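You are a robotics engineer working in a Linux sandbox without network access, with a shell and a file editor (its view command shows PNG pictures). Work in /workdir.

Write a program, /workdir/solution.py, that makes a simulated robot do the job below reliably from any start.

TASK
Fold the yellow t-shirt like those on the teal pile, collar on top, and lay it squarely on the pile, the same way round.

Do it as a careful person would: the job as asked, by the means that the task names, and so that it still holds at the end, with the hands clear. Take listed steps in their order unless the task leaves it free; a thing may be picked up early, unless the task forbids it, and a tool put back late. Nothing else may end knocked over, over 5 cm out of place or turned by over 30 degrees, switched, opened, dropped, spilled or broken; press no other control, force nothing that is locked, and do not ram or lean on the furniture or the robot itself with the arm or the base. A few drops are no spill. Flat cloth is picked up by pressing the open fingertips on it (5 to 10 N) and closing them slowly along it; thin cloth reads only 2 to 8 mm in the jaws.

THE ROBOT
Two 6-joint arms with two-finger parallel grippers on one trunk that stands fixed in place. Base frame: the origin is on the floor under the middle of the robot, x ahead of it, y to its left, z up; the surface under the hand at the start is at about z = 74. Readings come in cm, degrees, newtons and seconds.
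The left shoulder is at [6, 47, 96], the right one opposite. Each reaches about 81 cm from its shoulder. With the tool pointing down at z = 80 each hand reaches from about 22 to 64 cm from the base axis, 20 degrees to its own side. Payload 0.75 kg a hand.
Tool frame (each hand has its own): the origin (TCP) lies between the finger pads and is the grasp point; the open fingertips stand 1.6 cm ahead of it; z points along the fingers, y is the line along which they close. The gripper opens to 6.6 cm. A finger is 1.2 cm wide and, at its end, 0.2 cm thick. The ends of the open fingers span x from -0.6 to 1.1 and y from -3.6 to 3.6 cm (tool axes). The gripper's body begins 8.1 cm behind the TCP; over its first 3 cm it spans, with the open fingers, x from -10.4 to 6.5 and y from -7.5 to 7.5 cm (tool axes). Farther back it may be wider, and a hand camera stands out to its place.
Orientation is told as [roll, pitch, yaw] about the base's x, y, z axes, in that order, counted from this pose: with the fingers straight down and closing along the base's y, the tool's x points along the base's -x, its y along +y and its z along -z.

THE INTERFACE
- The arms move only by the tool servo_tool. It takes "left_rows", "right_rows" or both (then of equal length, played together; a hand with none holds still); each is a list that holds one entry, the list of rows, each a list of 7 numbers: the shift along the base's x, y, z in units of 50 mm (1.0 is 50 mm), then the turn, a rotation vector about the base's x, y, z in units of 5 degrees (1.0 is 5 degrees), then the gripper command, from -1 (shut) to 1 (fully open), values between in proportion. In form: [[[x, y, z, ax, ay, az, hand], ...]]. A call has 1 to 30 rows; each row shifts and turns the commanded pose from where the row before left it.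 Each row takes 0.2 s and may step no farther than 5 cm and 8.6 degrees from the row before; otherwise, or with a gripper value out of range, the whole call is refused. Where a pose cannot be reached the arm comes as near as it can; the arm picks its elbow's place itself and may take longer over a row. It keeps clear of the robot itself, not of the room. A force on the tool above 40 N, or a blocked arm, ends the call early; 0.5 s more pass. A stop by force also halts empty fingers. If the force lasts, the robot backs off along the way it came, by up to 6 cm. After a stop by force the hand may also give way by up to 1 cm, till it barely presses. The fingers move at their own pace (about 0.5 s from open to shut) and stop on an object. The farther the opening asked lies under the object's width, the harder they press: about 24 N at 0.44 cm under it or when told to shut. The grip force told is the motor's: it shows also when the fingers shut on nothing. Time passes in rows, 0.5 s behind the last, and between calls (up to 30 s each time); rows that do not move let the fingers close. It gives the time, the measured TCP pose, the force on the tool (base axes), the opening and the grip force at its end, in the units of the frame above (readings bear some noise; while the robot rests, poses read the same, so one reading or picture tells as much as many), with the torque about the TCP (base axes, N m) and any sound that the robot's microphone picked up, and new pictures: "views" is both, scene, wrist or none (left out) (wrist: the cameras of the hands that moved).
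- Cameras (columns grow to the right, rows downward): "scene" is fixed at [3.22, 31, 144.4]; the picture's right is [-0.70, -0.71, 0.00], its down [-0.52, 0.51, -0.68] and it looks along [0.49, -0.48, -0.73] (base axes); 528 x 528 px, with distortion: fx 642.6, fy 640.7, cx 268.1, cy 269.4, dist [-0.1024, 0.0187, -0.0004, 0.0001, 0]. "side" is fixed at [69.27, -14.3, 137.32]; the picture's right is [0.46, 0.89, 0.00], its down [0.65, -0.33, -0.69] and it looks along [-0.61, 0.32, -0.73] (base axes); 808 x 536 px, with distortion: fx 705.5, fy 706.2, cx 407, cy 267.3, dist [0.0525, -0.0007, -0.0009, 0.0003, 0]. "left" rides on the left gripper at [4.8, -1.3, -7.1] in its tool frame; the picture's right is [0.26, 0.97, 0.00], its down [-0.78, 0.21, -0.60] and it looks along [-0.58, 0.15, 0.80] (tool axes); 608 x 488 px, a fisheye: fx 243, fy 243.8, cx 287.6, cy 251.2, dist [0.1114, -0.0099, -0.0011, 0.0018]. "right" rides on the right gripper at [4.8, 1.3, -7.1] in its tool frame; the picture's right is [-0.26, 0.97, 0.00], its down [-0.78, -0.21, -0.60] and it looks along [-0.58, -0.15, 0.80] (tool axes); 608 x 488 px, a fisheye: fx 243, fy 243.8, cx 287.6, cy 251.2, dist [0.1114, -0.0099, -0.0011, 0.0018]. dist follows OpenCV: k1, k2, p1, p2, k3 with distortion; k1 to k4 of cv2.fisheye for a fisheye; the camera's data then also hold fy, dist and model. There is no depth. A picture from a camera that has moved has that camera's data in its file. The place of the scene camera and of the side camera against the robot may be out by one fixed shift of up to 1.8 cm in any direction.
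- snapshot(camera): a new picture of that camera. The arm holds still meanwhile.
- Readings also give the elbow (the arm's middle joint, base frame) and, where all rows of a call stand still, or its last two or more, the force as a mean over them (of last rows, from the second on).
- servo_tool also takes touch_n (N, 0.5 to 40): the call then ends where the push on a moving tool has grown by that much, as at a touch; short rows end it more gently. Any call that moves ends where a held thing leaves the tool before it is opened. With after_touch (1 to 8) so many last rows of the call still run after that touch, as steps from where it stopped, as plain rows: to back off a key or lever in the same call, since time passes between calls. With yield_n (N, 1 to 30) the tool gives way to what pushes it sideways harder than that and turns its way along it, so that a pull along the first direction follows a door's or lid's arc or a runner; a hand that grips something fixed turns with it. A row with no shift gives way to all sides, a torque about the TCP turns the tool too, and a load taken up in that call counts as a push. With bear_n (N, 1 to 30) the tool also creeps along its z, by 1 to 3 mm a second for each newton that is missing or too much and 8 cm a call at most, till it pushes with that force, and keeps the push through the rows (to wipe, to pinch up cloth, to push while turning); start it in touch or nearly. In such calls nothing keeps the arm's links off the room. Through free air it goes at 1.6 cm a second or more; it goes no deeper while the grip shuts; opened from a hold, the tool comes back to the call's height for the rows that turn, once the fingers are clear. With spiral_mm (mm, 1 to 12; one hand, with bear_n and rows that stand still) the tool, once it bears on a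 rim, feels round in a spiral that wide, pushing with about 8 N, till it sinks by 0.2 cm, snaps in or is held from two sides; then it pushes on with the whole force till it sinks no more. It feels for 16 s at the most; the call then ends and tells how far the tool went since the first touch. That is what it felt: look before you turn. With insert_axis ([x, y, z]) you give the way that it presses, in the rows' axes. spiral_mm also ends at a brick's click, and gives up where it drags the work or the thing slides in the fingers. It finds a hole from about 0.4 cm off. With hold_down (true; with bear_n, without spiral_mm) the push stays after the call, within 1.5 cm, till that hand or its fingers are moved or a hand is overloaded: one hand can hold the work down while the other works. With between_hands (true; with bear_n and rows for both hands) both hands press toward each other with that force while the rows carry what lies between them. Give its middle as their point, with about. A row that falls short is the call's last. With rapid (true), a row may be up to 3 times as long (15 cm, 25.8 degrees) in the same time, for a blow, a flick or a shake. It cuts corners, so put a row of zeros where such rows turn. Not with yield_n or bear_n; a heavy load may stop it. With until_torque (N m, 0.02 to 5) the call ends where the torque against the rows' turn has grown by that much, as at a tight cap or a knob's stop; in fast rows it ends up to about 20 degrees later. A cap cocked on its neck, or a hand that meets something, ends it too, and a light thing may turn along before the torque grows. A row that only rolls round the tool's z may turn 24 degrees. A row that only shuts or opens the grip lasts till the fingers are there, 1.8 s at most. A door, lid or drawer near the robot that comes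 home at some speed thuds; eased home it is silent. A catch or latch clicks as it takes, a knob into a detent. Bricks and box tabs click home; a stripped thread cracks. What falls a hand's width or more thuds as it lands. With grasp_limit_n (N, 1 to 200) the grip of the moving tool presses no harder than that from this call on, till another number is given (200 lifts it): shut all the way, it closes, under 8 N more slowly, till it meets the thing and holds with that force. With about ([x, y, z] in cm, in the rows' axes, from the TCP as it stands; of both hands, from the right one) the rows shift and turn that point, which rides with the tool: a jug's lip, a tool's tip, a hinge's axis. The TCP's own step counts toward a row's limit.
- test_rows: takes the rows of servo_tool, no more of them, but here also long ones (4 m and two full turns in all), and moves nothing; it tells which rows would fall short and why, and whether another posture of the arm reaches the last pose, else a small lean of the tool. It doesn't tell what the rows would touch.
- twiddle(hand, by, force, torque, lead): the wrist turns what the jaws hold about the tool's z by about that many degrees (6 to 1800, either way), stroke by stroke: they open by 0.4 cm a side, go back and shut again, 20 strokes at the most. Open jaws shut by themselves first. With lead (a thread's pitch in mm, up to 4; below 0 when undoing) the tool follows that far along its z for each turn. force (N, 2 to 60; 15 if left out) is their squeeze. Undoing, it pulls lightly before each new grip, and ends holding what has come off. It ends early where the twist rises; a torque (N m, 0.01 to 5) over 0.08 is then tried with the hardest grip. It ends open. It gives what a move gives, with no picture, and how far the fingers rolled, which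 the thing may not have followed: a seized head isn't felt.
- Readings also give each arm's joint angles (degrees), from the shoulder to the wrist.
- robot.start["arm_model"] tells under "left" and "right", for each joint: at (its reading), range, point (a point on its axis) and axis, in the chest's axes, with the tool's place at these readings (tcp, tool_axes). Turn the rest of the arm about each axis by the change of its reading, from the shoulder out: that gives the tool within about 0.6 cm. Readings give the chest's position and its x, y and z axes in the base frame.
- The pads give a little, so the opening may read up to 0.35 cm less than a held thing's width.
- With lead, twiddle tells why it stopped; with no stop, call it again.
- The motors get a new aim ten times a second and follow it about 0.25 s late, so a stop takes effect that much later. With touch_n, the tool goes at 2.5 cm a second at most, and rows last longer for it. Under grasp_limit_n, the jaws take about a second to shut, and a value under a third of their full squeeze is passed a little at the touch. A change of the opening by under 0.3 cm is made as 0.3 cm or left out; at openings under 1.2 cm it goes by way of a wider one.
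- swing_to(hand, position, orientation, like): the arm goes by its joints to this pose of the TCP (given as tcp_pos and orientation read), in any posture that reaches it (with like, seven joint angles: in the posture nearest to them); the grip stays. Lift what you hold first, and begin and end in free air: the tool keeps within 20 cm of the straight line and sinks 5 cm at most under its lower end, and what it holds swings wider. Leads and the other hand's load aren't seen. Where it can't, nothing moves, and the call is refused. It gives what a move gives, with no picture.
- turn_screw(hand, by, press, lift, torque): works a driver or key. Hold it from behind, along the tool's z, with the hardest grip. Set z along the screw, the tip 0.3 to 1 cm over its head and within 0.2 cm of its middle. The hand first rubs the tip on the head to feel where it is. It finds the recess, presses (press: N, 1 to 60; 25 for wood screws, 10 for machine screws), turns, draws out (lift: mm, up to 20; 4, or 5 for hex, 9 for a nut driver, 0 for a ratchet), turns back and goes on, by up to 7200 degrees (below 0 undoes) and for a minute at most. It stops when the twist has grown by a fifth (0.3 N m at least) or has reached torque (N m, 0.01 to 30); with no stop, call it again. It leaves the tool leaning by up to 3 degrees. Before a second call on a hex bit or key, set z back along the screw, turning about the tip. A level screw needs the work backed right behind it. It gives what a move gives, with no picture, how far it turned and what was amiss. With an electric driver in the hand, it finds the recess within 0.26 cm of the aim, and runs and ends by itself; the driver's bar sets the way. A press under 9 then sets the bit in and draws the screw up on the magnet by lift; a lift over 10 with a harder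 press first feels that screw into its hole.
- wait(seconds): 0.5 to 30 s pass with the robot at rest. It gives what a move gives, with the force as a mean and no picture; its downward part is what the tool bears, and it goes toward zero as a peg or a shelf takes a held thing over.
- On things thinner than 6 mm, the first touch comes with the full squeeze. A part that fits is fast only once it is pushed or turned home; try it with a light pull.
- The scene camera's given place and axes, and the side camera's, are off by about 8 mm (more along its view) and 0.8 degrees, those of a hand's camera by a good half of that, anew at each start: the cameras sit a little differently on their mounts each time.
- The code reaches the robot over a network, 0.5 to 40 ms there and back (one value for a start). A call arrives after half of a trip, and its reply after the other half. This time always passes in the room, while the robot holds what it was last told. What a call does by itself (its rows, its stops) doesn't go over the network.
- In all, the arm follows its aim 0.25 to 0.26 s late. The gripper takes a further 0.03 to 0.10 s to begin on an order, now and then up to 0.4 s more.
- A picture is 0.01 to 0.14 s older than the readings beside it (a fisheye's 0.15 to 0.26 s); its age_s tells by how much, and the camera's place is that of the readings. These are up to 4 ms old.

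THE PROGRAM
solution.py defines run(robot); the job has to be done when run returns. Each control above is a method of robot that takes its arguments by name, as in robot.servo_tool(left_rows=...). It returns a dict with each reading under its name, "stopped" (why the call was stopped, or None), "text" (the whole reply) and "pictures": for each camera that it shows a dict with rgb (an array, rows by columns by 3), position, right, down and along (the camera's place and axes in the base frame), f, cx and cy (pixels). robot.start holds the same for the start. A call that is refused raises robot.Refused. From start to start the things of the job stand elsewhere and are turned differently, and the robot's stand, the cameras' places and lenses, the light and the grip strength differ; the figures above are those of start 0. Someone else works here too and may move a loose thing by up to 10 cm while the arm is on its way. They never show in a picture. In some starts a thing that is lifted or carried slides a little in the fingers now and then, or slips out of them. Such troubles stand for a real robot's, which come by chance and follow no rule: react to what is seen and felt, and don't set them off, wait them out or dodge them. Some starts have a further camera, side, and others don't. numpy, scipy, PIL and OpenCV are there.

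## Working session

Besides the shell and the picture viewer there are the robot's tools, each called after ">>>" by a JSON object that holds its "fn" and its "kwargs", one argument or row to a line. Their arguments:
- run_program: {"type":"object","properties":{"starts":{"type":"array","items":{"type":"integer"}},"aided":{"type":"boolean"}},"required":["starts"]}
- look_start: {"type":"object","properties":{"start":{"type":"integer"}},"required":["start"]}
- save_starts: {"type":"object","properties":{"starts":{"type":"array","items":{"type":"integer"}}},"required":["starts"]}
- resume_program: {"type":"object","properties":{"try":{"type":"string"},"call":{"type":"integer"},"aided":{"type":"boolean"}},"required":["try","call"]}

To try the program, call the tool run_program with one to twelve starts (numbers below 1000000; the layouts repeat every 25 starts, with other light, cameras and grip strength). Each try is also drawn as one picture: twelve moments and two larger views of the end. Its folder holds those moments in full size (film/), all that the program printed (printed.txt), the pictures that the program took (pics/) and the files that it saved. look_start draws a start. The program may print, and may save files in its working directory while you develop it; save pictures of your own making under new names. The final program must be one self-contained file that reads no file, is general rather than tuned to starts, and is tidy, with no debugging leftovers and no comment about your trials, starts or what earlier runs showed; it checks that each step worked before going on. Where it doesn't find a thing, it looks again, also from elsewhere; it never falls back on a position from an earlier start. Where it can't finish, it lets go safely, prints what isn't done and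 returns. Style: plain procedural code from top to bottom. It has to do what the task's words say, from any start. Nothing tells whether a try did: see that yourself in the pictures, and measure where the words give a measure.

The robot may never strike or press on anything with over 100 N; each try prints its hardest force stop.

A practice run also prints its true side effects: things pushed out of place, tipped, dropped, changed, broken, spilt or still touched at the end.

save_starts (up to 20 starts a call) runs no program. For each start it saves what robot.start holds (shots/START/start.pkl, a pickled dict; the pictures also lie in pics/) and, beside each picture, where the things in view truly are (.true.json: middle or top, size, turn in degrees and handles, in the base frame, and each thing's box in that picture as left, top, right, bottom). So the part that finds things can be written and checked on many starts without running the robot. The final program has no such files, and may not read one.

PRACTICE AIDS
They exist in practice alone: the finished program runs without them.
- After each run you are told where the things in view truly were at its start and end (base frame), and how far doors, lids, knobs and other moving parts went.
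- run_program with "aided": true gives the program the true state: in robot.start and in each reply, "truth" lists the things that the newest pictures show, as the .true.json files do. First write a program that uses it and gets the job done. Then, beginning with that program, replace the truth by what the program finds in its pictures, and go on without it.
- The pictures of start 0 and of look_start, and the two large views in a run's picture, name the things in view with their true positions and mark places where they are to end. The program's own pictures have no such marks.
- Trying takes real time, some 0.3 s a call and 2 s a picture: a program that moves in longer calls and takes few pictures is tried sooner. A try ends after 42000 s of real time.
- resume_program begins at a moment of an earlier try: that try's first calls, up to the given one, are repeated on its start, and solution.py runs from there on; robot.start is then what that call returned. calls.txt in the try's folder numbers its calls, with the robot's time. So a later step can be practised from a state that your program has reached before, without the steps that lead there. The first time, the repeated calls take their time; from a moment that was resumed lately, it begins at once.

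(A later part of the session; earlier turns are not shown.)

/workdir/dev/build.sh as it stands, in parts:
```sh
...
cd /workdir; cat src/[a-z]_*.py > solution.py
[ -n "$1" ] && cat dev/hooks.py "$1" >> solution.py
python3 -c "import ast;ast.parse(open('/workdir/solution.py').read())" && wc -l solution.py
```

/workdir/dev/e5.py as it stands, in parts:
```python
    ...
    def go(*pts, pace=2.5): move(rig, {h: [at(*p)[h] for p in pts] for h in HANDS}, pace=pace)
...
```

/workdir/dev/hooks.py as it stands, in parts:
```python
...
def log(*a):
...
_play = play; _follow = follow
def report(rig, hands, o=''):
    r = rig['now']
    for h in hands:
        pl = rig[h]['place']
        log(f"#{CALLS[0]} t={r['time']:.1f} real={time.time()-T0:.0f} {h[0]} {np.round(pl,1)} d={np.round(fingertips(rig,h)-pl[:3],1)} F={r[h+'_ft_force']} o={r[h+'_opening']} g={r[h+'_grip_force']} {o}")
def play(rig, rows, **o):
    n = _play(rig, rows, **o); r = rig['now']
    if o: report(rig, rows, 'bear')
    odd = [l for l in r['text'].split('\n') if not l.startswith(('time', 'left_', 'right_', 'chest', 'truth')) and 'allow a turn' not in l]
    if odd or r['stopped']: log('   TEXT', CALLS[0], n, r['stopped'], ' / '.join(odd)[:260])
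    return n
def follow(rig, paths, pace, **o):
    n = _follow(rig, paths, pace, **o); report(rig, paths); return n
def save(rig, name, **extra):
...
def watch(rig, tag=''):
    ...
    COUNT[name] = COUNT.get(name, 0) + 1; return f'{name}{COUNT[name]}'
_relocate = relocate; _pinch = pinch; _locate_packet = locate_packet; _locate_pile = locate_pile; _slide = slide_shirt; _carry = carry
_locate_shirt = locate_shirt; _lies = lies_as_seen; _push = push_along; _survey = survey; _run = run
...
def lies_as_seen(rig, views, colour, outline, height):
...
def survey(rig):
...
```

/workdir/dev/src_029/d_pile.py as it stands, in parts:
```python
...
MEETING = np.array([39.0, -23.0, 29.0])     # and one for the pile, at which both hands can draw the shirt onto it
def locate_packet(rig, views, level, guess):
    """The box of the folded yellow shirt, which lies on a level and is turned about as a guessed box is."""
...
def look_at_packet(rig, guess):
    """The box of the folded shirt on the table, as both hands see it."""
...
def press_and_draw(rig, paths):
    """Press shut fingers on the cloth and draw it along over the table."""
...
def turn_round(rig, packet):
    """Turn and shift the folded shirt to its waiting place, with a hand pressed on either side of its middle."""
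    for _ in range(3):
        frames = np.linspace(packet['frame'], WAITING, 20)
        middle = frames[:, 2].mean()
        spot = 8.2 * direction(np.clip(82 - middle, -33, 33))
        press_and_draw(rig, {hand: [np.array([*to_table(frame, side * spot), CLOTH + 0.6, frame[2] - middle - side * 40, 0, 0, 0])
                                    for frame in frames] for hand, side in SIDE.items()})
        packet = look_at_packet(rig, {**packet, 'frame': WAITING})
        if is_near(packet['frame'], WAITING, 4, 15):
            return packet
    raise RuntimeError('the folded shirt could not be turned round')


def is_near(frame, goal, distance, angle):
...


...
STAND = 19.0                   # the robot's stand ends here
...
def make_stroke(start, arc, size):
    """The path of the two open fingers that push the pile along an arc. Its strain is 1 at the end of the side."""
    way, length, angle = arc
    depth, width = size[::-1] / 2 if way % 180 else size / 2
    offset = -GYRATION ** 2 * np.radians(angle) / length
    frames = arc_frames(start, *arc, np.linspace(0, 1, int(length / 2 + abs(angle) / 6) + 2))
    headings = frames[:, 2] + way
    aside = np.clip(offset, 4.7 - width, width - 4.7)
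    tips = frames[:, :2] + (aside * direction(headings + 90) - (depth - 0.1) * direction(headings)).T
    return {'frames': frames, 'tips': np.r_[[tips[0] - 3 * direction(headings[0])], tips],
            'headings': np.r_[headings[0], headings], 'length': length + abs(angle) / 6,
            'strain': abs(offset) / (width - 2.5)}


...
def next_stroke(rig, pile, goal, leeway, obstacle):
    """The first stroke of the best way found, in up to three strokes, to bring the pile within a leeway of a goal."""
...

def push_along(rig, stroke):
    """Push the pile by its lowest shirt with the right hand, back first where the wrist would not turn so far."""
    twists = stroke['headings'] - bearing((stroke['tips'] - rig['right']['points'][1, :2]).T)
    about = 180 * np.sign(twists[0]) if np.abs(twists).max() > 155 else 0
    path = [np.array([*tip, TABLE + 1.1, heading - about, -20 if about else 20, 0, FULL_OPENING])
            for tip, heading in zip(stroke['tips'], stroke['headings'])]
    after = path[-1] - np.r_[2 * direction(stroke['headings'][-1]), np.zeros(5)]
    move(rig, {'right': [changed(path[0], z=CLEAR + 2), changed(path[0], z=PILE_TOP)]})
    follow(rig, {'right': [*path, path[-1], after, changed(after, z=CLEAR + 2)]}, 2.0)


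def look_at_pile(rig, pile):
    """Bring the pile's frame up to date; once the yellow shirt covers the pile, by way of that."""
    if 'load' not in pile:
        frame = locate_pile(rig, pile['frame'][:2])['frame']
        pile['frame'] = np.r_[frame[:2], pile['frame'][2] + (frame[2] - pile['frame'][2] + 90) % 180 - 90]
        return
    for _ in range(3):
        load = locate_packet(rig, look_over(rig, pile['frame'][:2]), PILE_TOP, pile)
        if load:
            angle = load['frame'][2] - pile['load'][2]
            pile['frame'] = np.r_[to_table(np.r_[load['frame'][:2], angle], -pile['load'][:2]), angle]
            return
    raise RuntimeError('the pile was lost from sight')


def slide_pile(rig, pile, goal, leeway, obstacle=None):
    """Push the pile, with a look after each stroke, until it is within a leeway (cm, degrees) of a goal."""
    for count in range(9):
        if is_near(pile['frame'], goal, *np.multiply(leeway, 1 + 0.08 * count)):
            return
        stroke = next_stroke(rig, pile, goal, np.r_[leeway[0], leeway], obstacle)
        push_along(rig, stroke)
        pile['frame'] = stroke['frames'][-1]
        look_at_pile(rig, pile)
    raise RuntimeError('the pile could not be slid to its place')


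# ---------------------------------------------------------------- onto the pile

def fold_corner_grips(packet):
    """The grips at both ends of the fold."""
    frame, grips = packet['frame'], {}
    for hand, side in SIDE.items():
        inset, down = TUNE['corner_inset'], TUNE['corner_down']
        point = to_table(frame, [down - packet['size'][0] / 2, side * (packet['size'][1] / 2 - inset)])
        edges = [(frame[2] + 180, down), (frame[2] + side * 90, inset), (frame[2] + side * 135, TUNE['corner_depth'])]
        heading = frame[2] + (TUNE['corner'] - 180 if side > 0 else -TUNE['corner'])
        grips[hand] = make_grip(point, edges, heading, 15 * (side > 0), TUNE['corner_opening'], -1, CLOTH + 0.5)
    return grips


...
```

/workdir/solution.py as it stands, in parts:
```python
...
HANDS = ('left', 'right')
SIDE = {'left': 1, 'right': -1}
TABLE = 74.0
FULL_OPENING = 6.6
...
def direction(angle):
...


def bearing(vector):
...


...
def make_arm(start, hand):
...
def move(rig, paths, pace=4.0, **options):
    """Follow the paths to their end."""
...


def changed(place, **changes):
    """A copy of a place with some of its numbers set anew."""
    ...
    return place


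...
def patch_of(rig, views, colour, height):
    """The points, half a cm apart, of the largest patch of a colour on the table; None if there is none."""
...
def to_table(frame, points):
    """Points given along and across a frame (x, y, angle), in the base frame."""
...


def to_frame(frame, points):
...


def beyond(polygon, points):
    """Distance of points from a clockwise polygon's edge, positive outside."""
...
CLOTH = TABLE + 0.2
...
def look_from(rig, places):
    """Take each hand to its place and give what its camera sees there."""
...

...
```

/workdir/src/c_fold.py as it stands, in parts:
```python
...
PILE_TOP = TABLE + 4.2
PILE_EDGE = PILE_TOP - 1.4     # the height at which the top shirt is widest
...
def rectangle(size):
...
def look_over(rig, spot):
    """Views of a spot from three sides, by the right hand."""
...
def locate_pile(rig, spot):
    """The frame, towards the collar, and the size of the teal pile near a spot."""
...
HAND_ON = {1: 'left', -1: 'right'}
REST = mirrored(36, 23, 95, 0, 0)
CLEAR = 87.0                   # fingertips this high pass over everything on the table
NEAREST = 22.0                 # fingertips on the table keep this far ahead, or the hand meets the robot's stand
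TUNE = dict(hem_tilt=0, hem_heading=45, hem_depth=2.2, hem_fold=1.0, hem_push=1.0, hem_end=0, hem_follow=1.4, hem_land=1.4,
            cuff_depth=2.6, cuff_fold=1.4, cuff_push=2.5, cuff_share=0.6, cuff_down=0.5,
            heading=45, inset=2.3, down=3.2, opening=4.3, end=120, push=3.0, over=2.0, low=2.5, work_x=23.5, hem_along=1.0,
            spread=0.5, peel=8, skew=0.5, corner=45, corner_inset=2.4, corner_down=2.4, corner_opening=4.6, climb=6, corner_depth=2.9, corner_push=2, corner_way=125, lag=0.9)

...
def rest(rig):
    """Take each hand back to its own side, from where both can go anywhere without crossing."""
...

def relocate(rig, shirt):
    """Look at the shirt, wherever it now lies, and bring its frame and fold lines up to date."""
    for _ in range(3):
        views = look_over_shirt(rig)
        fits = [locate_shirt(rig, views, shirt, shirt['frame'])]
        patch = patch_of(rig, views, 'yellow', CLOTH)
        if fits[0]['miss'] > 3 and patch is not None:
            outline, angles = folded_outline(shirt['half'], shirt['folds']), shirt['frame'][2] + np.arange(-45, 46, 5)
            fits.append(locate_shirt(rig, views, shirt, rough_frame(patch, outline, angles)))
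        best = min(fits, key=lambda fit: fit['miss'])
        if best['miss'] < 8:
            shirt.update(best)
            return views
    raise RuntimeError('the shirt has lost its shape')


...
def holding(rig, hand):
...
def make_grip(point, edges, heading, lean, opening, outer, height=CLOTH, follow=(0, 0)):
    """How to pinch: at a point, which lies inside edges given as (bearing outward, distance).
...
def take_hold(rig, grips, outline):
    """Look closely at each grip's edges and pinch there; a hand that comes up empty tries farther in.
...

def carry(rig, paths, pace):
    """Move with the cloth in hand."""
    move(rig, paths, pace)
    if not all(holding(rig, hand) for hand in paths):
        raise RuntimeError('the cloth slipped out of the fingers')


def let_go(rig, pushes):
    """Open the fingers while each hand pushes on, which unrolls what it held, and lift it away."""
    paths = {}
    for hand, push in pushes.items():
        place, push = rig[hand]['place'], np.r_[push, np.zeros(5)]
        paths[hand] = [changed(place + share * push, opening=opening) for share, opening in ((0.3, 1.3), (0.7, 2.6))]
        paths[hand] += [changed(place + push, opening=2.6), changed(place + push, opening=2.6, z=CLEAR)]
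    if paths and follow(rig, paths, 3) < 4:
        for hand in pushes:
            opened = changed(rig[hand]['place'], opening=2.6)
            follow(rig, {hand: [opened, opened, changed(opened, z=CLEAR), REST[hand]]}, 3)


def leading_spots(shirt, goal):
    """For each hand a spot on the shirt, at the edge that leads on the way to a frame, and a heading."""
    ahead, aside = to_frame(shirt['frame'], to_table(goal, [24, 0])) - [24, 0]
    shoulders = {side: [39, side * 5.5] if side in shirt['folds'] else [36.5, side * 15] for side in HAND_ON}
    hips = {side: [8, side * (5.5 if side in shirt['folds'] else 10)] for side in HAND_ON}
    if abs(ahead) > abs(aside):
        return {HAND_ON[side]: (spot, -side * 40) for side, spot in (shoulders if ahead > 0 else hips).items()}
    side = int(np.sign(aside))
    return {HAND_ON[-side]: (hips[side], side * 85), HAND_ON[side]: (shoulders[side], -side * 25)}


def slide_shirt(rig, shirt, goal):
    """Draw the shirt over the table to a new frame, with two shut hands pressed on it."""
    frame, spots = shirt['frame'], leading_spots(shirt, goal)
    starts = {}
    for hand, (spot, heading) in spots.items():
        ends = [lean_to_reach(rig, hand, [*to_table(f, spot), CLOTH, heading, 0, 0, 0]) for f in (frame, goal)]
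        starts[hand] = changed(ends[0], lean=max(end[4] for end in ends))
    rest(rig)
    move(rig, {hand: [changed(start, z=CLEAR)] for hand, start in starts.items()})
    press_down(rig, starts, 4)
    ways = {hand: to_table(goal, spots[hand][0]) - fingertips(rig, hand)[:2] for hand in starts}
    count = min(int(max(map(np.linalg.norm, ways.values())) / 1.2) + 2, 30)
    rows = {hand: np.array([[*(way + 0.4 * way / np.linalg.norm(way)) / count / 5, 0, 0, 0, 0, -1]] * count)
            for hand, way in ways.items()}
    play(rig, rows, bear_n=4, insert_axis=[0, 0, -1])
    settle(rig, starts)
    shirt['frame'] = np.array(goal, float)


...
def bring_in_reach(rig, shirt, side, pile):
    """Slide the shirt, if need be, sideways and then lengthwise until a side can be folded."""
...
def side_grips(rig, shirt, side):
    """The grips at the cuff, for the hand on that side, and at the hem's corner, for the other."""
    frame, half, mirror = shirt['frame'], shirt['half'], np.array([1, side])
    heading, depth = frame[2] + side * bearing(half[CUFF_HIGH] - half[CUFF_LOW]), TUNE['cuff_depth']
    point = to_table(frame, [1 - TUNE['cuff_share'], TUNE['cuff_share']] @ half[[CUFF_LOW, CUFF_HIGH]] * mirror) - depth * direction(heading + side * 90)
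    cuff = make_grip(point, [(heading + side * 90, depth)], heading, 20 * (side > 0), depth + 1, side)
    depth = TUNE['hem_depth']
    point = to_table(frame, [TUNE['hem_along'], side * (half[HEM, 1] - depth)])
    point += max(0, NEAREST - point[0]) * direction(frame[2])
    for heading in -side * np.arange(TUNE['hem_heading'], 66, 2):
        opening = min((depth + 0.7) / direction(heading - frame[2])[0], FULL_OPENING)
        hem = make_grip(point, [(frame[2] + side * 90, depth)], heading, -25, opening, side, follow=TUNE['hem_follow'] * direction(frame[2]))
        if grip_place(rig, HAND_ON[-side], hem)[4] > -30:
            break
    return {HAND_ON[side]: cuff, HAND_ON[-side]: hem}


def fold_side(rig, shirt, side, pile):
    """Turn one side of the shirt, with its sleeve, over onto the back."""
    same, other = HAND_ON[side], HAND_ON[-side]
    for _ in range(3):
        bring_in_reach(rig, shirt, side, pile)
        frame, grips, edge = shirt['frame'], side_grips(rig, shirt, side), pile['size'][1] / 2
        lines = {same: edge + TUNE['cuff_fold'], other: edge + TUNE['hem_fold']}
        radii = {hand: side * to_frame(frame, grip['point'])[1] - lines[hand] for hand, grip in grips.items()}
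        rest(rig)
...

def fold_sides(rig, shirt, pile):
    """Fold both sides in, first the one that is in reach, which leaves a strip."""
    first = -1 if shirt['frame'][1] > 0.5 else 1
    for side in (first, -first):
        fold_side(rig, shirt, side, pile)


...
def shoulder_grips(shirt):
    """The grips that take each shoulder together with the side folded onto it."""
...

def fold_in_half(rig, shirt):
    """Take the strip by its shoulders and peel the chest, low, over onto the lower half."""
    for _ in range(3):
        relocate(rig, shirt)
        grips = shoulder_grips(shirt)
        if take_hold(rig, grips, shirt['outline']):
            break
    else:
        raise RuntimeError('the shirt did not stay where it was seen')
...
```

```bash
cd /workdir && python3 - <<'E'
p='src/c_fold.py'; s=open(p).read()
def rep(a,b):
    global s
    assert s.count(a)==1,(s.count(a),a); s=s.replace(a,b)
def between(a,b,new):
    global s
    i=s.index(a); j=s.index(b,i) if b else len(s); s=s[:i]+new+s[j:]
rep("hem_tilt=0, hem_heading=45, hem_depth=2.2,","hem_tilt=30, hem_heading=45, hem_depth={1: 1.8, -1: 1.6},")
rep("cuff_fold=1.4","cuff_fold=1.2"); rep("corner_depth=2.9","corner_depth=3.1"); rep("lag=0.9","lag=1.2")
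rep("depth = TUNE['hem_depth']","depth = TUNE['hem_depth'][side]")
between("def carry(rig, paths, pace):","def let_go(rig, pushes):",'')
between("def let_go(rig, pushes):","def leading_spots(",'''def let_go(rig, pushes):
    """Open the fingers while each hand pushes on, which unrolls what it held, and lift it away."""
    paths = {}
    for hand, push in pushes.items():
        place, push = rig[hand]['place'], np.r_[push, np.zeros(5)]
        paths[hand] = [changed(place + share * push, opening=opening) for share, opening in ((0.3, 1.3), (0.7, 2.6))]
        paths[hand] += [changed(place + push, opening=2.6), changed(place + push, opening=2.6, z=CLEAR)]
    if follow(rig, paths, 3) < 4:
        for hand in pushes:
            opened = changed(rig[hand]['place'], opening=2.6)
            follow(rig, {hand: [opened, opened, changed(opened, z=CLEAR), REST[hand]]}, 3)


def lay_down(rig):
    """Lower whatever the hands hold, where they are, and let it go."""
    places = {hand: rig[hand]['place'] for hand in HANDS if rig[hand]['place'][6] == 0}
    if places:
        follow(rig, {hand: [changed(place, z=min(place[2], PILE_TOP + 2))] for hand, place in places.items()}, 2)
        let_go(rig, {hand: np.zeros(2) for hand in places})


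def turn_over(rig, paths, pushes):
    """Carry the held cloth along the paths and let it go there. Gives whether that was done.

    If it slips from a hand on the first half of the way, the other hand lays it back; later, that goes on alone.
    """
    starts = {hand: changed(rig[hand]['place'], z=CLOTH + 1.5) for hand in paths}
    done = follow(rig, {hand: path[:-2] for hand, path in paths.items()}, 2.5)
    if done < 4 and not all(holding(rig, hand) for hand in paths):
        move(rig, {hand: [*path[:done][::-1], starts[hand]] for hand, path in paths.items()}, 2)
        let_go(rig, {hand: -push for hand, push in pushes.items()})
        return False
    for _ in range(3):
        done += follow(rig, {hand: path[done:] for hand, path in paths.items()}, 1.5)
        if done == len(paths['left']):
            let_go(rig, pushes)
            return True
    raise RuntimeError('an arm was stopped while it carried the cloth')


''')
between("def fold_side(rig, shirt, side, pile):","def fold_sides(",'''def side_paths(rig, shirt, side, grips, edge):
    """The arcs on which the hands turn a side over a line that lies at a distance from the shirt's middle."""
    frame, paths = shirt['frame'], {}
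    for hand, grip in grips.items():
        start = rig[hand]['place'][3:6]
        if hand == HAND_ON[side]:
            slack, ahead, height, swing = TUNE['cuff_fold'], -TUNE['cuff_down'], 1.6 + 0.7 * len(shirt['folds']), 0.8
            end = np.array([2 * frame[2] - start[0], 8, 0])
        else:
            slack, ahead, height, swing = TUNE['hem_fold'], TUNE['hem_land'], 1.5, 1.0
            end = np.array([0, -12, side * TUNE['hem_tilt']])
        along, across = to_frame(frame, grip['point'])
        radius = side * across - edge - slack - 0.9 * grip['deeper']
        paths[hand] = []
        for angle in (50, 70, 90, 110, 130, 150, 165, 180):
            inward, up = radius * (direction(angle) * [-1, 1] + [1, 0])
            x, y = to_table(frame, [along + ahead, across - side * inward])
            pose = start + (end - start) * min((angle - 30) / 120, 1)
            paths[hand].append(np.array([max(x, NEAREST), y, CLOTH + height + swing * up, *pose, 0]))
    return paths


def fold_side(rig, shirt, side, pile):
    """Turn one side of the shirt, with its sleeve, over onto the back."""
    edge = pile['size'][1] / 2
    for _ in range(4):
        bring_in_reach(rig, shirt, side, pile)
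        grips, inward = side_grips(rig, shirt, side), direction(shirt['frame'][2] - side * 90)
        pushes = {HAND_ON[side]: TUNE['cuff_push'] * inward, HAND_ON[-side]: TUNE['hem_push'] * inward}
        rest(rig)
        if take_hold(rig, grips, shirt['outline']) and turn_over(rig, side_paths(rig, shirt, side, grips, edge), pushes):
            shirt['folds'][side] = np.full(3, edge - 0.3)
            return
    raise RuntimeError(f'the {HAND_ON[side]} side could not be folded in')


''')
between("def fold_in_half(rig, shirt):",None,'''def peeling_paths(frame, grips):
    """The low paths on which the hands bring the shoulders to the hem, turning as the cloth does."""
    paths = {}
    for hand, side in SIDE.items():
        along, across = to_frame(frame, grips[hand]['point']) + [0, side * TUNE['spread']]
        landing = max(0, NEAREST - frame[0]) + TUNE['over'] + grips[hand]['deeper']
        stations = ((along - 0.5, 3.3, 45), (along - 3, 5.5, 45), (along - 8, 8, 65), (along - 20, 8, 90),
                    (landing + 9, 7, 120), (landing + 3.5, 5, 120), (landing, 2.5, 120))
        paths[hand] = [np.array([*to_table(frame, [ahead, across]), CLOTH + up, frame[2] - side * heading, 35, 0, 0])
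                       for ahead, up, heading in stations]
    return paths


def fold_in_half(rig, shirt):
    """Take the strip by its shoulders and peel the chest over onto the lower half, which brings the collar on top."""
    for _ in range(4):
        relocate(rig, shirt)
        frame, grips = shirt['frame'], shoulder_grips(shirt)
        pushes = {hand: TUNE['push'] * direction(frame[2] + side * 165) for hand, side in SIDE.items()}
        if take_hold(rig, grips, shirt['outline']) and turn_over(rig, peeling_paths(frame, grips), pushes):
            return
    raise RuntimeError('the shirt could not be folded in half')
''')
open(p,'w').write(s)

p='src/d_pile.py'; s=open(p).read()
between("        press_and_draw(rig, {hand: [np.array(","        packet = look_at_packet(rig, {**packet",'''        poses = {'left': [-35, 0, 0], 'right': [35, 10, 10]}
        press_and_draw(rig, {hand: [np.r_[to_table(frame, side * spot), CLOTH + 0.6, poses[hand], 0]
                                    + [0, 0, 0, frame[2] - middle, 0, 0, 0] for frame in frames]
                             for hand, side in SIDE.items()})
''')
rep("    depth, width = size[::-1] / 2 if way % 180 else size / 2\n","    depth, width = size[::-1] / 2 if way % 180 else size / 2 + [1.5 * (way == 180), 0]\n")
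between("def push_along(rig, stroke):","def look_at_pile(",'''def push_along(rig, stroke, pile):
    """Push the pile by its lowest shirt with the right hand, back first where the wrist would not turn so far.

    Before the first touch it makes sure that the pile lies as seen, and notes that as its home.
    """
    twists = stroke['headings'] - bearing((stroke['tips'] - rig['right']['points'][1, :2]).T)
    about = 180 * np.sign(twists[0]) if np.abs(twists).max() > 155 else 0
    path = [np.array([*tip, TABLE + 1.1, heading - about, -20 if about else 20, 0, FULL_OPENING])
            for tip, heading in zip(stroke['tips'], stroke['headings'])]
    after = path[-1] - np.r_[2 * direction(stroke['headings'][-1]), np.zeros(5)]
    if 'home' not in pile:
        views = look_from(rig, {'right': changed(path[0], z=CLEAR + 2)})
        if not lies_as_seen(rig, views, 'teal', to_table(pile['frame'], rectangle(pile['size'] - 1)), PILE_EDGE):
            return
        pile['home'] = pile['frame']
    move(rig, {'right': [changed(path[0], z=CLEAR + 2), changed(path[0], z=PILE_TOP)]})
    follow(rig, {'right': [*path, path[-1], after, changed(after, z=CLEAR + 2)]}, 2.0)
    pile['frame'] = stroke['frames'][-1]


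''')
between("def slide_pile(rig","# ---------------------------------------------------------------- onto the pile",'''def slide_pile(rig, pile, goal, leeway, obstacle=None):
    """Push the pile, with a look after each stroke, until it is within a leeway (cm, degrees) of a goal."""
    for count in range(9):
        if is_near(pile['frame'], goal, *np.multiply(leeway, 1 + 0.1 * count)):
            return
        push_along(rig, next_stroke(rig, pile, goal, np.r_[leeway[0], leeway], obstacle), pile)
        look_at_pile(rig, pile)
    raise RuntimeError('the pile could not be slid to its place')


''')
between("def fold_corner_grips(packet):",None,'''def fold_corner_grips(packet, pile):
    """The grips at both ends of the fold, on the table or on the pile."""
    frame, grips = packet['frame'], {}
    for hand, side in SIDE.items():
        inset, down = TUNE['corner_inset'], TUNE['corner_down']
        point = to_table(frame, [down - packet['size'][0] / 2, side * (packet['size'][1] / 2 - inset)])
        edges = [(frame[2] + 180, down), (frame[2] + side * 90, inset), (frame[2] + side * 135, TUNE['corner_depth'])]
        on_pile = beyond(rectangle(pile['size']), to_frame(pile['frame'], point[None]))[0] < 1
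        grips[hand] = make_grip(point, edges, frame[2] - 90 - side * 45, 15 * (side > 0), TUNE['corner_opening'], -1,
                                (PILE_TOP if on_pile else TABLE) + 0.7)
    return grips


def drawing_paths(rig, packet, pile, grips):
    """The paths on which the hands draw the fold up over the pile; a thin grip has more slack to make up for."""
    frame, paths = pile['frame'] + [0, 0, TUNE['overturn'] * (pile['frame'][2] - packet['frame'][2])], {}
    distance = to_frame(frame, packet['frame'][:2])[0]
    for hand, side in SIDE.items():
        held = to_frame(packet['frame'], grips[hand]['point']) + [0, side * 0.5]
        pose = grips[hand]['heading'] + frame[2] - packet['frame'][2], grips[hand]['lean'], 0
        lag = TUNE['lag'] + np.interp(rig['now'][hand + '_opening'], [0.16, 0.22, 0.35], [1.6, 0.6, 0])
        stations = [station for station in ((26, 1.5), (22, 5), (15, 6), (8, 6)) if station[0] < distance + 2]
        paths[hand] = [np.array([*to_table(frame, held + [ahead, 0]), PILE_TOP + up, *pose, 0])
                       for ahead, up in [*stations, (3 - lag, 3), (-lag, 1.8)]]
    return paths


def draw_onto_pile(rig, packet, pile):
    """Take the folded shirt by the ends of its fold and draw it up onto the pile, anew if it slips. Gives its box."""
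    for _ in range(4):
        grips = fold_corner_grips(packet, pile)
        rest(rig)
        if take_hold(rig, grips, to_table(packet['frame'], rectangle(packet['size']))):
            paths = drawing_paths(rig, packet, pile, grips)
            if follow(rig, paths, 2.0) >= len(paths['left']) - 1:
                let_go(rig, {hand: TUNE['corner_push'] * direction(pile['frame'][2] + side * TUNE['corner_way'])
                             for hand, side in SIDE.items()})
                return look_at_load(rig, {**packet, 'frame': pile['frame']})
            lay_down(rig)
        packet = look_at_packet(rig, packet)
    raise RuntimeError('the folded shirt could not be drawn onto the pile')


def report(load, pile):
    """Say how the folded shirt lies on the pile, and whether that is neat."""
    corners = to_frame(pile['frame'], to_table(load['frame'], rectangle(load['size'])))
    edges = np.abs(np.r_[corners.max(axis=0), -corners.min(axis=0)] - np.tile(pile['size'] / 2, 2)).max()
    sizes = np.abs(load['size'] - pile['size']).max()
    print('The shirt is folded to {:.1f} x {:.1f} cm and lies on the pile,'.format(*load['size']),
          f'turned by {pile["load"][2]:.0f} degrees, its edges within {edges:.1f} cm of the pile\\'s.')
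    if max(edges, sizes) > TOLERANCE:
        print(f'Not done: its size and edges are not all within {TOLERANCE} cm of those of the pile.')


# ---------------------------------------------------------------- the job

def fold_onto_pile(rig, pile):
    shirt, views = survey(rig)
    patch = patch_of(rig, views, 'teal', PILE_EDGE)
    pile.update(locate_pile(rig, REST['right'][:2] if patch is None else patch.mean(axis=0)))
    fold_sides(rig, shirt, pile)
    fold_in_half(rig, shirt)
    guess = {'frame': np.r_[to_table(shirt['frame'], [9, 0]), shirt['frame'][2] + 180], 'size': pile['size']}
    packet = turn_round(rig, look_at_packet(rig, guess))
    look_at_pile(rig, pile)
    slide_pile(rig, pile, MEETING, (2.8, 13), packet)
    load = draw_onto_pile(rig, packet, pile)
    pile['load'] = np.r_[to_frame(pile['frame'], load['frame'][:2]), load['frame'][2] - pile['frame'][2]]
    report(load, pile)


def put_pile_back(rig, pile):
    """Slide the pile home, stopping just short of the robot's stand, and take the hands away."""
    if 'home' in pile:
        nearest = pile['home'][0] - np.abs(direction(pile['home'][2])) @ pile['size'] / 2
        slide_pile(rig, pile, pile['home'] + [np.clip(STAND + 1 - nearest, 0, 1.5), 0, 0], (1.9, 10))
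    rest(rig)


def run(robot):
    rig = {'robot': robot, 'now': robot.start, **{hand: make_arm(robot.start, hand) for hand in HANDS}}
    pile = {}
    for step, aim in ((fold_onto_pile, 'folding the shirt onto the pile'), (put_pile_back, 'putting the pile back')):
        try:
            step(rig, pile)
        except (RuntimeError, robot.Refused) as trouble:
            print(f'Not done: {aim}, since {trouble}.')
            lay_down(rig)
            follow(rig, {hand: [changed(rig[hand]['place'], z=REST[hand][2]), REST[hand]] for hand in HANDS}, 3)
''')
between("def look_at_pile(rig, pile):","def slide_pile(",'''def look_at_load(rig, guess):
    """The box of the folded shirt on the pile."""
    for aside in (0, -12, 12):
        load = locate_packet(rig, look_over(rig, guess['frame'][:2] + [0, aside]), PILE_TOP, guess)
        if load:
            return load
    raise RuntimeError('the folded shirt was not seen on the pile')


def look_at_pile(rig, pile):
    """Bring the pile's frame up to date; once the yellow shirt covers the pile, by way of that."""
    if 'load' in pile:
        frame = look_at_load(rig, pile)['frame'] - [0, 0, pile['load'][2]]
        pile['frame'] = np.r_[to_table(frame, -pile['load'][:2]), frame[2]]
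    else:
        frame = locate_pile(rig, pile['frame'][:2])['frame']
        pile['frame'] = np.r_[frame[:2], pile['frame'][2] + (frame[2] - pile['frame'][2] + 90) % 180 - 90]


''')
rep("# ---------------------------------------------------------------- onto the pile\n","# ---------------------------------------------------------------- onto the pile\n\nTOLERANCE = 2.5                # on a neatly folded shirt's size and edges\n\n")
open(p,'w').write(s)
p='src/c_fold.py'; s=open(p).read(); rep("lag=1.2","lag=1.2, overturn=0.05"); open(p,'w').write(s)

p='dev/hooks.py'; s=open(p).read()
rep("; _carry = carry","")
between("def push_along(rig, stroke):","def relocate(",'''def push_along(rig, stroke, pile):
    log('STROKE', stroke['frames'][0], stroke['frames'][-1], round(stroke['strain'], 2), stroke['tips'][0], round(stroke['headings'][0])); _push(rig, stroke, pile)
''')
between("def carry(rig, paths, pace):","def slide_shirt(",'''_let_go = let_go
def let_go(rig, pushes):
    if 'home' in PILEREF.get('p', {}): watch(rig, 'held')
    _let_go(rig, pushes)
PILEREF = {}
_fop = fold_onto_pile
def fold_onto_pile(rig, pile):
    PILEREF['p'] = pile; _fop(rig, pile)
''')
s=s.replace("def report(rig, hands, o=''):","def tell(rig, hands, o=''):").replace("report(rig, rows, 'bear')","tell(rig, rows, 'bear')").replace("report(rig, paths)","tell(rig, paths)")
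open(p,'w').write(s)
E
cat > dev/e20.py <<'E'
V = {111: dict(cuff_depth=2.1), 113: dict(cuff_depth=2.1, hem_depth={1: 1.6, -1: 1.4}), 114: dict(cuff_depth=2.1), 116: dict(cuff_push=3.2), 123: dict(cuff_push=3.2, hem_depth={1: 1.6, -1: 1.4}), 102: dict(cuff_depth=2.1, cuff_push=3.0)}
E
dev/build.sh dev/e20.py; python3 -m pyflakes solution.py 2>&1 | grep -v redefinition | head
```

```text
1279 solution.py
python3.13: No module named pyflakes
```

```bash
cd /workdir && python3 - <<'E'
p='src/d_pile.py'; s=open(p).read()
s=s.replace("distance = to_frame(frame, packet['frame'][:2])[0]","distance = np.linalg.norm(packet['frame'][:2] - frame[:2])"); open(p,'w').write(s)
p='src/c_fold.py'; s=open(p).read()
s=s.replace("if rig[hand]['place'][6] == 0}","if rig[hand]['place'][6] == 0 and holding(rig, hand)}"); open(p,'w').write(s)
E
dev/build.sh dev/e20.py; cat > dev/lint.py <<'E'
import ast,sys,builtins,symtable
src=open('/workdir/solution.py').read(); g={}; exec(src,g)
def walk(t):
    for s in t.get_symbols():
        if t.get_type()!='module' and s.is_global() and s.is_referenced() and s.get_name() not in g and not hasattr(builtins,s.get_name()): print('undefined',s.get_name(),'in',t.get_name())
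        if t.get_type()=='function' and s.is_local() and not s.is_referenced() and not s.get_name().startswith(('_','.')) and not any(s.get_name() in c.get_frees() for c in t.get_children() if c.get_type()=='function'): print('unused',s.get_name(),'in',t.get_name())
    for c in t.get_children(): walk(c)
walk(symtable.symtable(src,'s','exec'))
if len(sys.argv)>1:
    names=[n.id for n in ast.walk(ast.parse(src)) if isinstance(n,ast.Name) and isinstance(n.ctx,ast.Load)]
    print('never used',[k for k in g if k not in names and not k.startswith('__')])
    print('long',[i+1 for i,l in enumerate(src.split('\n')) if len(l)>120])
E
python3 dev/lint.py
```

```text
1279 solution.py
unused count in follow
unused vote in share_of
unused rig in edge_points
unused colour in edge_points
unused height in edge_points
unused middle in rough_frame
unused x in finger_rays
unused y in finger_rays
unused x in mirrored
unused y in mirrored
unused z in mirrored
unused heading in mirrored
unused lean in mirrored
unused offset in survey
unused points in locate_pile
unused grain in locate_pile
unused creep in press_down
unused rises in press_down
unused points in pinch
unused starts in turn_over
unused spot in slide_shirt
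unused heading in slide_shirt
unused count in slide_shirt
unused across in peeling_paths
unused points in locate_packet
unused grain in locate_packet
unused height in look_at_packet
unused ahead in look_at_packet
unused heading in look_at_packet
unused spot in turn_round
unused poses in turn_round
unused side in turn_round
unused rim in stroke_cost
unused about in push_along
unused distance in drawing_paths
unused held in drawing_paths
unused pose in drawing_paths
```

>>> {"fn": "run_program", "kwargs": {
  "starts": [100,102,105,106,107,108,109,111,113,114,116,123],
  "aided": true
}}

```text
start 100: the program ran to its end; ended at 337 s after 223 calls; force stops 0; side effects: none; picture: runs/031_start100/film.png
truly, at the start (base frame, cm): yellow t-shirt middle [42.2, 4.2, 74.2], its own corners (two of the hem, then the upper outer ends) [[19.1, -12.6, 74.2], [19.0, 20.7, 74.2], [53.6, 29.5, 74.3], [53.8, -21.0, 74.3]], the middle of its top edge [62.5, 4.3, 74.2], 100% lying open; folded teal t-shirt middle [37.1, -42.4, 77.1], turned -88.0 degrees; folded teal t-shirt middle [38.2, -43.1, 75.0], turned -90.0 degrees
truly, at the end (base frame, cm): yellow t-shirt middle [36.3, -42.8, 79.4], its own corners (two of the hem, then the upper outer ends) [[48.4, -39.2, 79.6], [48.2, -47.0, 79.4], [37.6, -38.0, 79.0], [37.5, -47.7, 80.3]], the middle of its top edge [44.8, -43.6, 79.5], 28% lying open; folded teal t-shirt middle [35.9, -42.2, 77.1], turned -87.0 degrees; folded teal t-shirt middle [38.0, -42.2, 75.0], turned -91.0 degrees
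The shirt is folded to 22.0 x 18.8 cm and lies on the pile, turned by 1 degrees, its edges within 1.0 cm of the pile's.

start 102: the program ran to its end; ended at 274 s after 192 calls; force stops 0; side effects: none; picture: runs/031_start102/film.png
truly, at the start (base frame, cm): yellow t-shirt middle [42.3, 5.0, 74.2], its own corners (two of the hem, then the upper outer ends) [[18.1, -10.2, 74.2], [20.3, 23.1, 74.2], [55.4, 29.4, 74.3], [52.1, -21.0, 74.3]], the middle of its top edge [62.5, 3.7, 74.2], 100% lying open; folded teal t-shirt middle [39.9, -40.4, 77.1], turned -109.0 degrees; folded teal t-shirt middle [40.5, -41.3, 75.0], turned -111.0 degrees
truly, at the end (base frame, cm): yellow t-shirt middle [38.6, -39.7, 79.3], its own corners (two of the hem, then the upper outer ends) [[52.4, -39.0, 79.4], [48.4, -44.9, 78.8], [41.1, -35.7, 78.9], [37.4, -44.8, 80.0]], the middle of its top edge [46.7, -43.8, 79.5], 30% lying open; folded teal t-shirt middle [39.3, -39.9, 77.1], turned -114.0 degrees; folded teal t-shirt middle [40.9, -40.2, 75.0], turned -113.0 degrees
The shirt is folded to 22.2 x 19.9 cm and lies on the pile, turned by 4 degrees, its edges within 1.2 cm of the pile's.

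start 105: the program ran to its end; ended at 309 s after 206 calls; force stops 0; side effects: none; picture: runs/031_start105/film.png
truly, at the start (base frame, cm): yellow t-shirt middle [42.3, 1.7, 74.2], its own corners (two of the hem, then the upper outer ends) [[19.2, -15.1, 74.2], [19.1, 18.2, 74.2], [53.7, 27.0, 74.3], [53.9, -23.5, 74.3]], the middle of its top edge [62.6, 1.8, 74.2], 100% lying open; folded teal t-shirt middle [38.2, -38.4, 77.1], turned -88.0 degrees
truly, at the end (base frame, cm): yellow t-shirt middle [36.8, -38.9, 79.3], its own corners (two of the hem, then the upper outer ends) [[47.1, -32.1, 79.3], [49.1, -39.5, 79.2], [37.5, -33.9, 79.0], [40.1, -43.3, 79.6]], the middle of its top edge [45.8, -36.0, 78.7], 28% lying open; folded teal t-shirt middle [37.6, -39.0, 77.1], turned -79.0 degrees; folded teal t-shirt middle [39.3, -38.1, 75.0], turned -81.0 degrees
The shirt is folded to 21.9 x 19.2 cm and lies on the pile, turned by 4 degrees, its edges within 1.2 cm of the pile's.

start 106: the program ran to its end; ended at 320 s after 217 calls; force stops 1, the hardest at 62 N; side effects: none; picture: runs/031_start106/film.png
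truly, at the start (base frame, cm): yellow t-shirt middle [43.5, 6.5, 74.2], its own corners (two of the hem, then the upper outer ends) [[20.5, -10.3, 74.2], [20.2, 22.9, 74.2], [54.8, 31.8, 74.3], [55.2, -18.6, 74.3]], the middle of its top edge [63.8, 6.7, 74.2], 100% lying open
truly, at the end (base frame, cm): yellow t-shirt middle [48.1, -36.2, 79.3], its own corners (two of the hem, then the upper outer ends) [[62.1, -36.3, 79.0], [60.8, -44.7, 77.7], [47.4, -30.5, 79.1], [49.0, -40.3, 79.4]], the middle of its top edge [55.3, -35.4, 80.2], 31% lying open; folded teal t-shirt middle [49.4, -36.4, 77.2], turned -97.0 degrees; folded teal t-shirt middle [54.1, -38.1, 75.0], turned -101.0 degrees
The shirt is folded to 20.3 x 19.0 cm and lies on the pile, turned by 1 degrees, its edges within 2.0 cm of the pile's.

start 107: the program ran to its end; ended at 329 s after 216 calls; force stops 0; side effects: none; picture: runs/031_start107/film.png
truly, at the start (base frame, cm): yellow t-shirt middle [42.9, 1.9, 74.2], its own corners (two of the hem, then the upper outer ends) [[18.5, -12.7, 74.2], [21.2, 20.4, 74.2], [56.4, 26.2, 74.3], [52.3, -24.1, 74.3]], the middle of its top edge [63.1, 0.3, 74.2], 100% lying open; folded teal t-shirt middle [38.7, -39.4, 77.1], turned -81.0 degrees; folded teal t-shirt middle [40.0, -39.5, 75.0], turned -84.0 degrees
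truly, at the end (base frame, cm): yellow t-shirt middle [36.4, -39.6, 79.4], its own corners (two of the hem, then the upper outer ends) [[47.2, -35.2, 79.2], [47.6, -41.6, 79.2], [34.4, -34.5, 79.1], [39.7, -44.5, 79.9]], the middle of its top edge [46.2, -38.3, 78.8], 28% lying open; folded teal t-shirt middle [38.2, -39.8, 77.1], turned -81.0 degrees; folded teal t-shirt middle [39.5, -39.0, 75.0], turned -82.0 degrees
The shirt is folded to 21.6 x 18.4 cm and lies on the pile, turned by 0 degrees, its edges within 1.1 cm of the pile's.

start 108: the program ran to its end; ended at 322 s after 218 calls; force stops 0; side effects: none; picture: runs/031_start108/film.png
truly, at the start (base frame, cm): yellow t-shirt middle [42.7, 8.5, 74.2], its own corners (two of the hem, then the upper outer ends) [[21.0, -10.1, 74.2], [18.2, 23.1, 74.2], [52.0, 34.6, 74.3], [56.2, -15.7, 74.3]], the middle of its top edge [62.9, 10.1, 74.2], 100% lying open; folded teal t-shirt middle [43.1, -33.2, 77.1], turned -97.0 degrees; folded teal t-shirt middle [43.9, -34.7, 75.0], turned -100.0 degrees
truly, at the end (base frame, cm): yellow t-shirt middle [41.6, -32.9, 79.2], its own corners (two of the hem, then the upper outer ends) [[52.3, -27.4, 79.9], [49.4, -46.2, 75.3], [43.6, -30.7, 78.6], [44.2, -37.7, 79.7]], the middle of its top edge [51.6, -33.2, 78.7], 29% lying open; folded teal t-shirt middle [42.3, -33.5, 77.1], turned -98.0 degrees; folded teal t-shirt middle [43.5, -33.6, 75.0], turned -97.0 degrees
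The shirt is folded to 21.3 x 20.5 cm and lies on the pile, turned by 7 degrees, its edges within 2.3 cm of the pile's.

start 109: the program ran to its end; ended at 160 s after 141 calls; force stops 0; side effects: none; picture: runs/031_start109/film.png
truly, at the start (base frame, cm): yellow t-shirt middle [43.0, 3.5, 74.2], its own corners (two of the hem, then the upper outer ends) [[18.3, -10.8, 74.2], [21.6, 22.4, 74.2], [56.9, 27.5, 74.3], [52.0, -22.7, 74.3]], the middle of its top edge [63.2, 1.6, 74.2], 100% lying open; folded teal t-shirt middle [46.7, -40.4, 77.1], turned -61.0 degrees; folded teal t-shirt middle [47.9, -40.9, 75.0], turned -63.0 degrees
truly, at the end (base frame, cm): yellow t-shirt middle [45.1, -2.1, 74.8], its own corners (two of the hem, then the upper outer ends) [[22.9, -5.8, 75.3], [24.6, 4.2, 75.0], [54.5, -6.2, 77.6], [55.8, 4.0, 74.6]], the middle of its top edge [64.9, -2.2, 74.2], 53% lying open; folded teal t-shirt middle [46.7, -40.4, 77.1], turned -61.0 degrees; folded teal t-shirt middle [47.9, -40.9, 75.0], turned -63.0 degrees
Not done: folding the shirt onto the pile, since the shirt could not be folded in half.

start 111: the program ran to its end; ended at 313 s after 214 calls; force stops 0; side effects: none; picture: runs/031_start111/film.png
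truly, at the start (base frame, cm): yellow t-shirt middle [43.4, 6.7, 74.2], its own corners (two of the hem, then the upper outer ends) [[20.9, -10.7, 74.2], [19.7, 22.5, 74.2], [54.0, 32.3, 74.3], [55.8, -18.1, 74.3]], the middle of its top edge [63.7, 7.4, 74.2], 100% lying open; folded teal t-shirt middle [39.9, -30.0, 77.1], turned -100.0 degrees; folded teal t-shirt middle [40.7, -31.4, 75.0], turned -102.0 degrees
truly, at the end (base frame, cm): yellow t-shirt middle [38.3, -29.2, 79.5], its own corners (two of the hem, then the upper outer ends) [[51.4, -25.8, 79.9], [48.7, -36.9, 80.2], [39.3, -26.0, 78.6], [37.9, -30.3, 79.1]], the middle of its top edge [46.9, -30.9, 79.0], 29% lying open; folded teal t-shirt middle [39.5, -29.4, 77.1], turned -99.0 degrees; folded teal t-shirt middle [40.5, -30.5, 75.0], turned -100.0 degrees
The shirt is folded to 22.5 x 20.4 cm and lies on the pile, turned by -1 degrees, its edges within 1.2 cm of the pile's.

start 113: the program ran to its end; ended at 344 s after 225 calls; force stops 0; side effects: none; picture: runs/031_start113/film.png
truly, at the start (base frame, cm): yellow t-shirt middle [44.8, 7.7, 74.2], its own corners (two of the hem, then the upper outer ends) [[21.2, -8.3, 74.2], [22.1, 25.0, 74.2], [57.0, 32.6, 74.3], [55.6, -17.9, 74.3]], the middle of its top edge [65.1, 7.1, 74.2], 100% lying open; folded teal t-shirt middle [36.3, -34.7, 77.1], turned -109.0 degrees; folded teal t-shirt middle [36.9, -35.6, 75.0], turned -112.0 degrees
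truly, at the end (base frame, cm): yellow t-shirt middle [35.1, -34.6, 79.2], its own corners (two of the hem, then the upper outer ends) [[46.6, -34.6, 78.9], [44.0, -41.3, 78.9], [36.8, -32.2, 78.6], [36.4, -39.4, 79.6]], the middle of its top edge [44.9, -37.5, 79.0], 29% lying open; folded teal t-shirt middle [36.3, -34.9, 77.1], turned -108.0 degrees; folded teal t-shirt middle [37.4, -35.2, 75.0], turned -110.0 degrees
The shirt is folded to 21.5 x 20.2 cm and lies on the pile, turned by -1 degrees, its edges within 1.2 cm of the pile's.

start 114: the program ran to its end; ended at 330 s after 222 calls; force stops 0; side effects: none; picture: runs/031_start114/film.png
truly, at the start (base frame, cm): yellow t-shirt middle [41.5, -1.2, 74.2], its own corners (two of the hem, then the upper outer ends) [[18.7, -18.4, 74.2], [18.0, 14.9, 74.2], [52.4, 24.3, 74.3], [53.6, -26.2, 74.3]], the middle of its top edge [61.8, -0.7, 74.2], 100% lying open; folded teal t-shirt middle [40.8, -47.0, 77.1], turned -73.0 degrees
truly, at the end (base frame, cm): yellow t-shirt middle [37.9, -46.1, 79.3], its own corners (two of the hem, then the upper outer ends) [[49.1, -43.1, 79.2], [49.0, -47.9, 78.9], [37.4, -40.3, 80.5], [36.3, -48.4, 78.7]], the middle of its top edge [46.4, -43.5, 79.5], 30% lying open; folded teal t-shirt middle [39.6, -46.1, 77.1], turned -77.0 degrees; folded teal t-shirt middle [41.3, -44.9, 75.0], turned -79.0 degrees
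The shirt is folded to 22.8 x 19.7 cm and lies on the pile, turned by -2 degrees, its edges within 1.2 cm of the pile's.

start 116: the program ran to its end; ended at 308 s after 199 calls; force stops 0; side effects: none; picture: runs/031_start116/film.png
truly, at the start (base frame, cm): yellow t-shirt middle [45.9, 5.4, 74.2], its own corners (two of the hem, then the upper outer ends) [[22.6, -11.1, 74.2], [22.9, 22.2, 74.2], [57.6, 30.5, 74.3], [57.2, -19.9, 74.3]], the middle of its top edge [66.2, 5.3, 74.2], 100% lying open; folded teal t-shirt middle [41.7, -33.2, 77.1], turned -110.0 degrees; folded teal t-shirt middle [42.3, -34.0, 75.0], turned -112.0 degrees
truly, at the end (base frame, cm): yellow t-shirt middle [41.3, -33.3, 79.2], its own corners (two of the hem, then the upper outer ends) [[53.5, -31.3, 79.4], [51.1, -40.6, 78.2], [43.7, -30.3, 79.0], [42.9, -38.9, 79.5]], the middle of its top edge [50.5, -36.2, 78.6], 27% lying open; folded teal t-shirt middle [39.2, -32.6, 77.1], turned -104.0 degrees; folded teal t-shirt middle [41.0, -33.5, 75.0], turned -107.0 degrees
The shirt is folded to 20.7 x 19.5 cm and lies on the pile, turned by 2 degrees, its edges within 1.1 cm of the pile's.

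start 123: the program ran to its end; ended at 280 s after 194 calls; force stops 0; side effects: none; picture: runs/031_start123/film.png
truly, at the start (base frame, cm): yellow t-shirt middle [41.4, 2.0, 74.2], its own corners (two of the hem, then the upper outer ends) [[18.1, -14.4, 74.2], [18.5, 18.9, 74.2], [53.2, 27.1, 74.3], [52.6, -23.4, 74.3]], the middle of its top edge [61.7, 1.7, 74.2], 100% lying open; folded teal t-shirt middle [41.4, -46.9, 77.1], turned -103.0 degrees; folded teal t-shirt middle [42.1, -48.2, 75.0], turned -106.0 degrees
truly, at the end (base frame, cm): yellow t-shirt middle [39.8, -46.3, 79.3], its own corners (two of the hem, then the upper outer ends) [[51.0, -45.5, 79.1], [50.0, -52.1, 79.7], [41.5, -43.7, 78.7], [41.2, -51.8, 79.5]], the middle of its top edge [49.4, -46.5, 79.6], 29% lying open; folded teal t-shirt middle [40.4, -46.9, 77.1], turned -103.0 degrees; folded teal t-shirt middle [41.8, -47.4, 75.0], turned -104.0 degrees
The shirt is folded to 21.8 x 19.7 cm and lies on the pile, turned by 2 degrees, its edges within 1.7 cm of the pile's.
```

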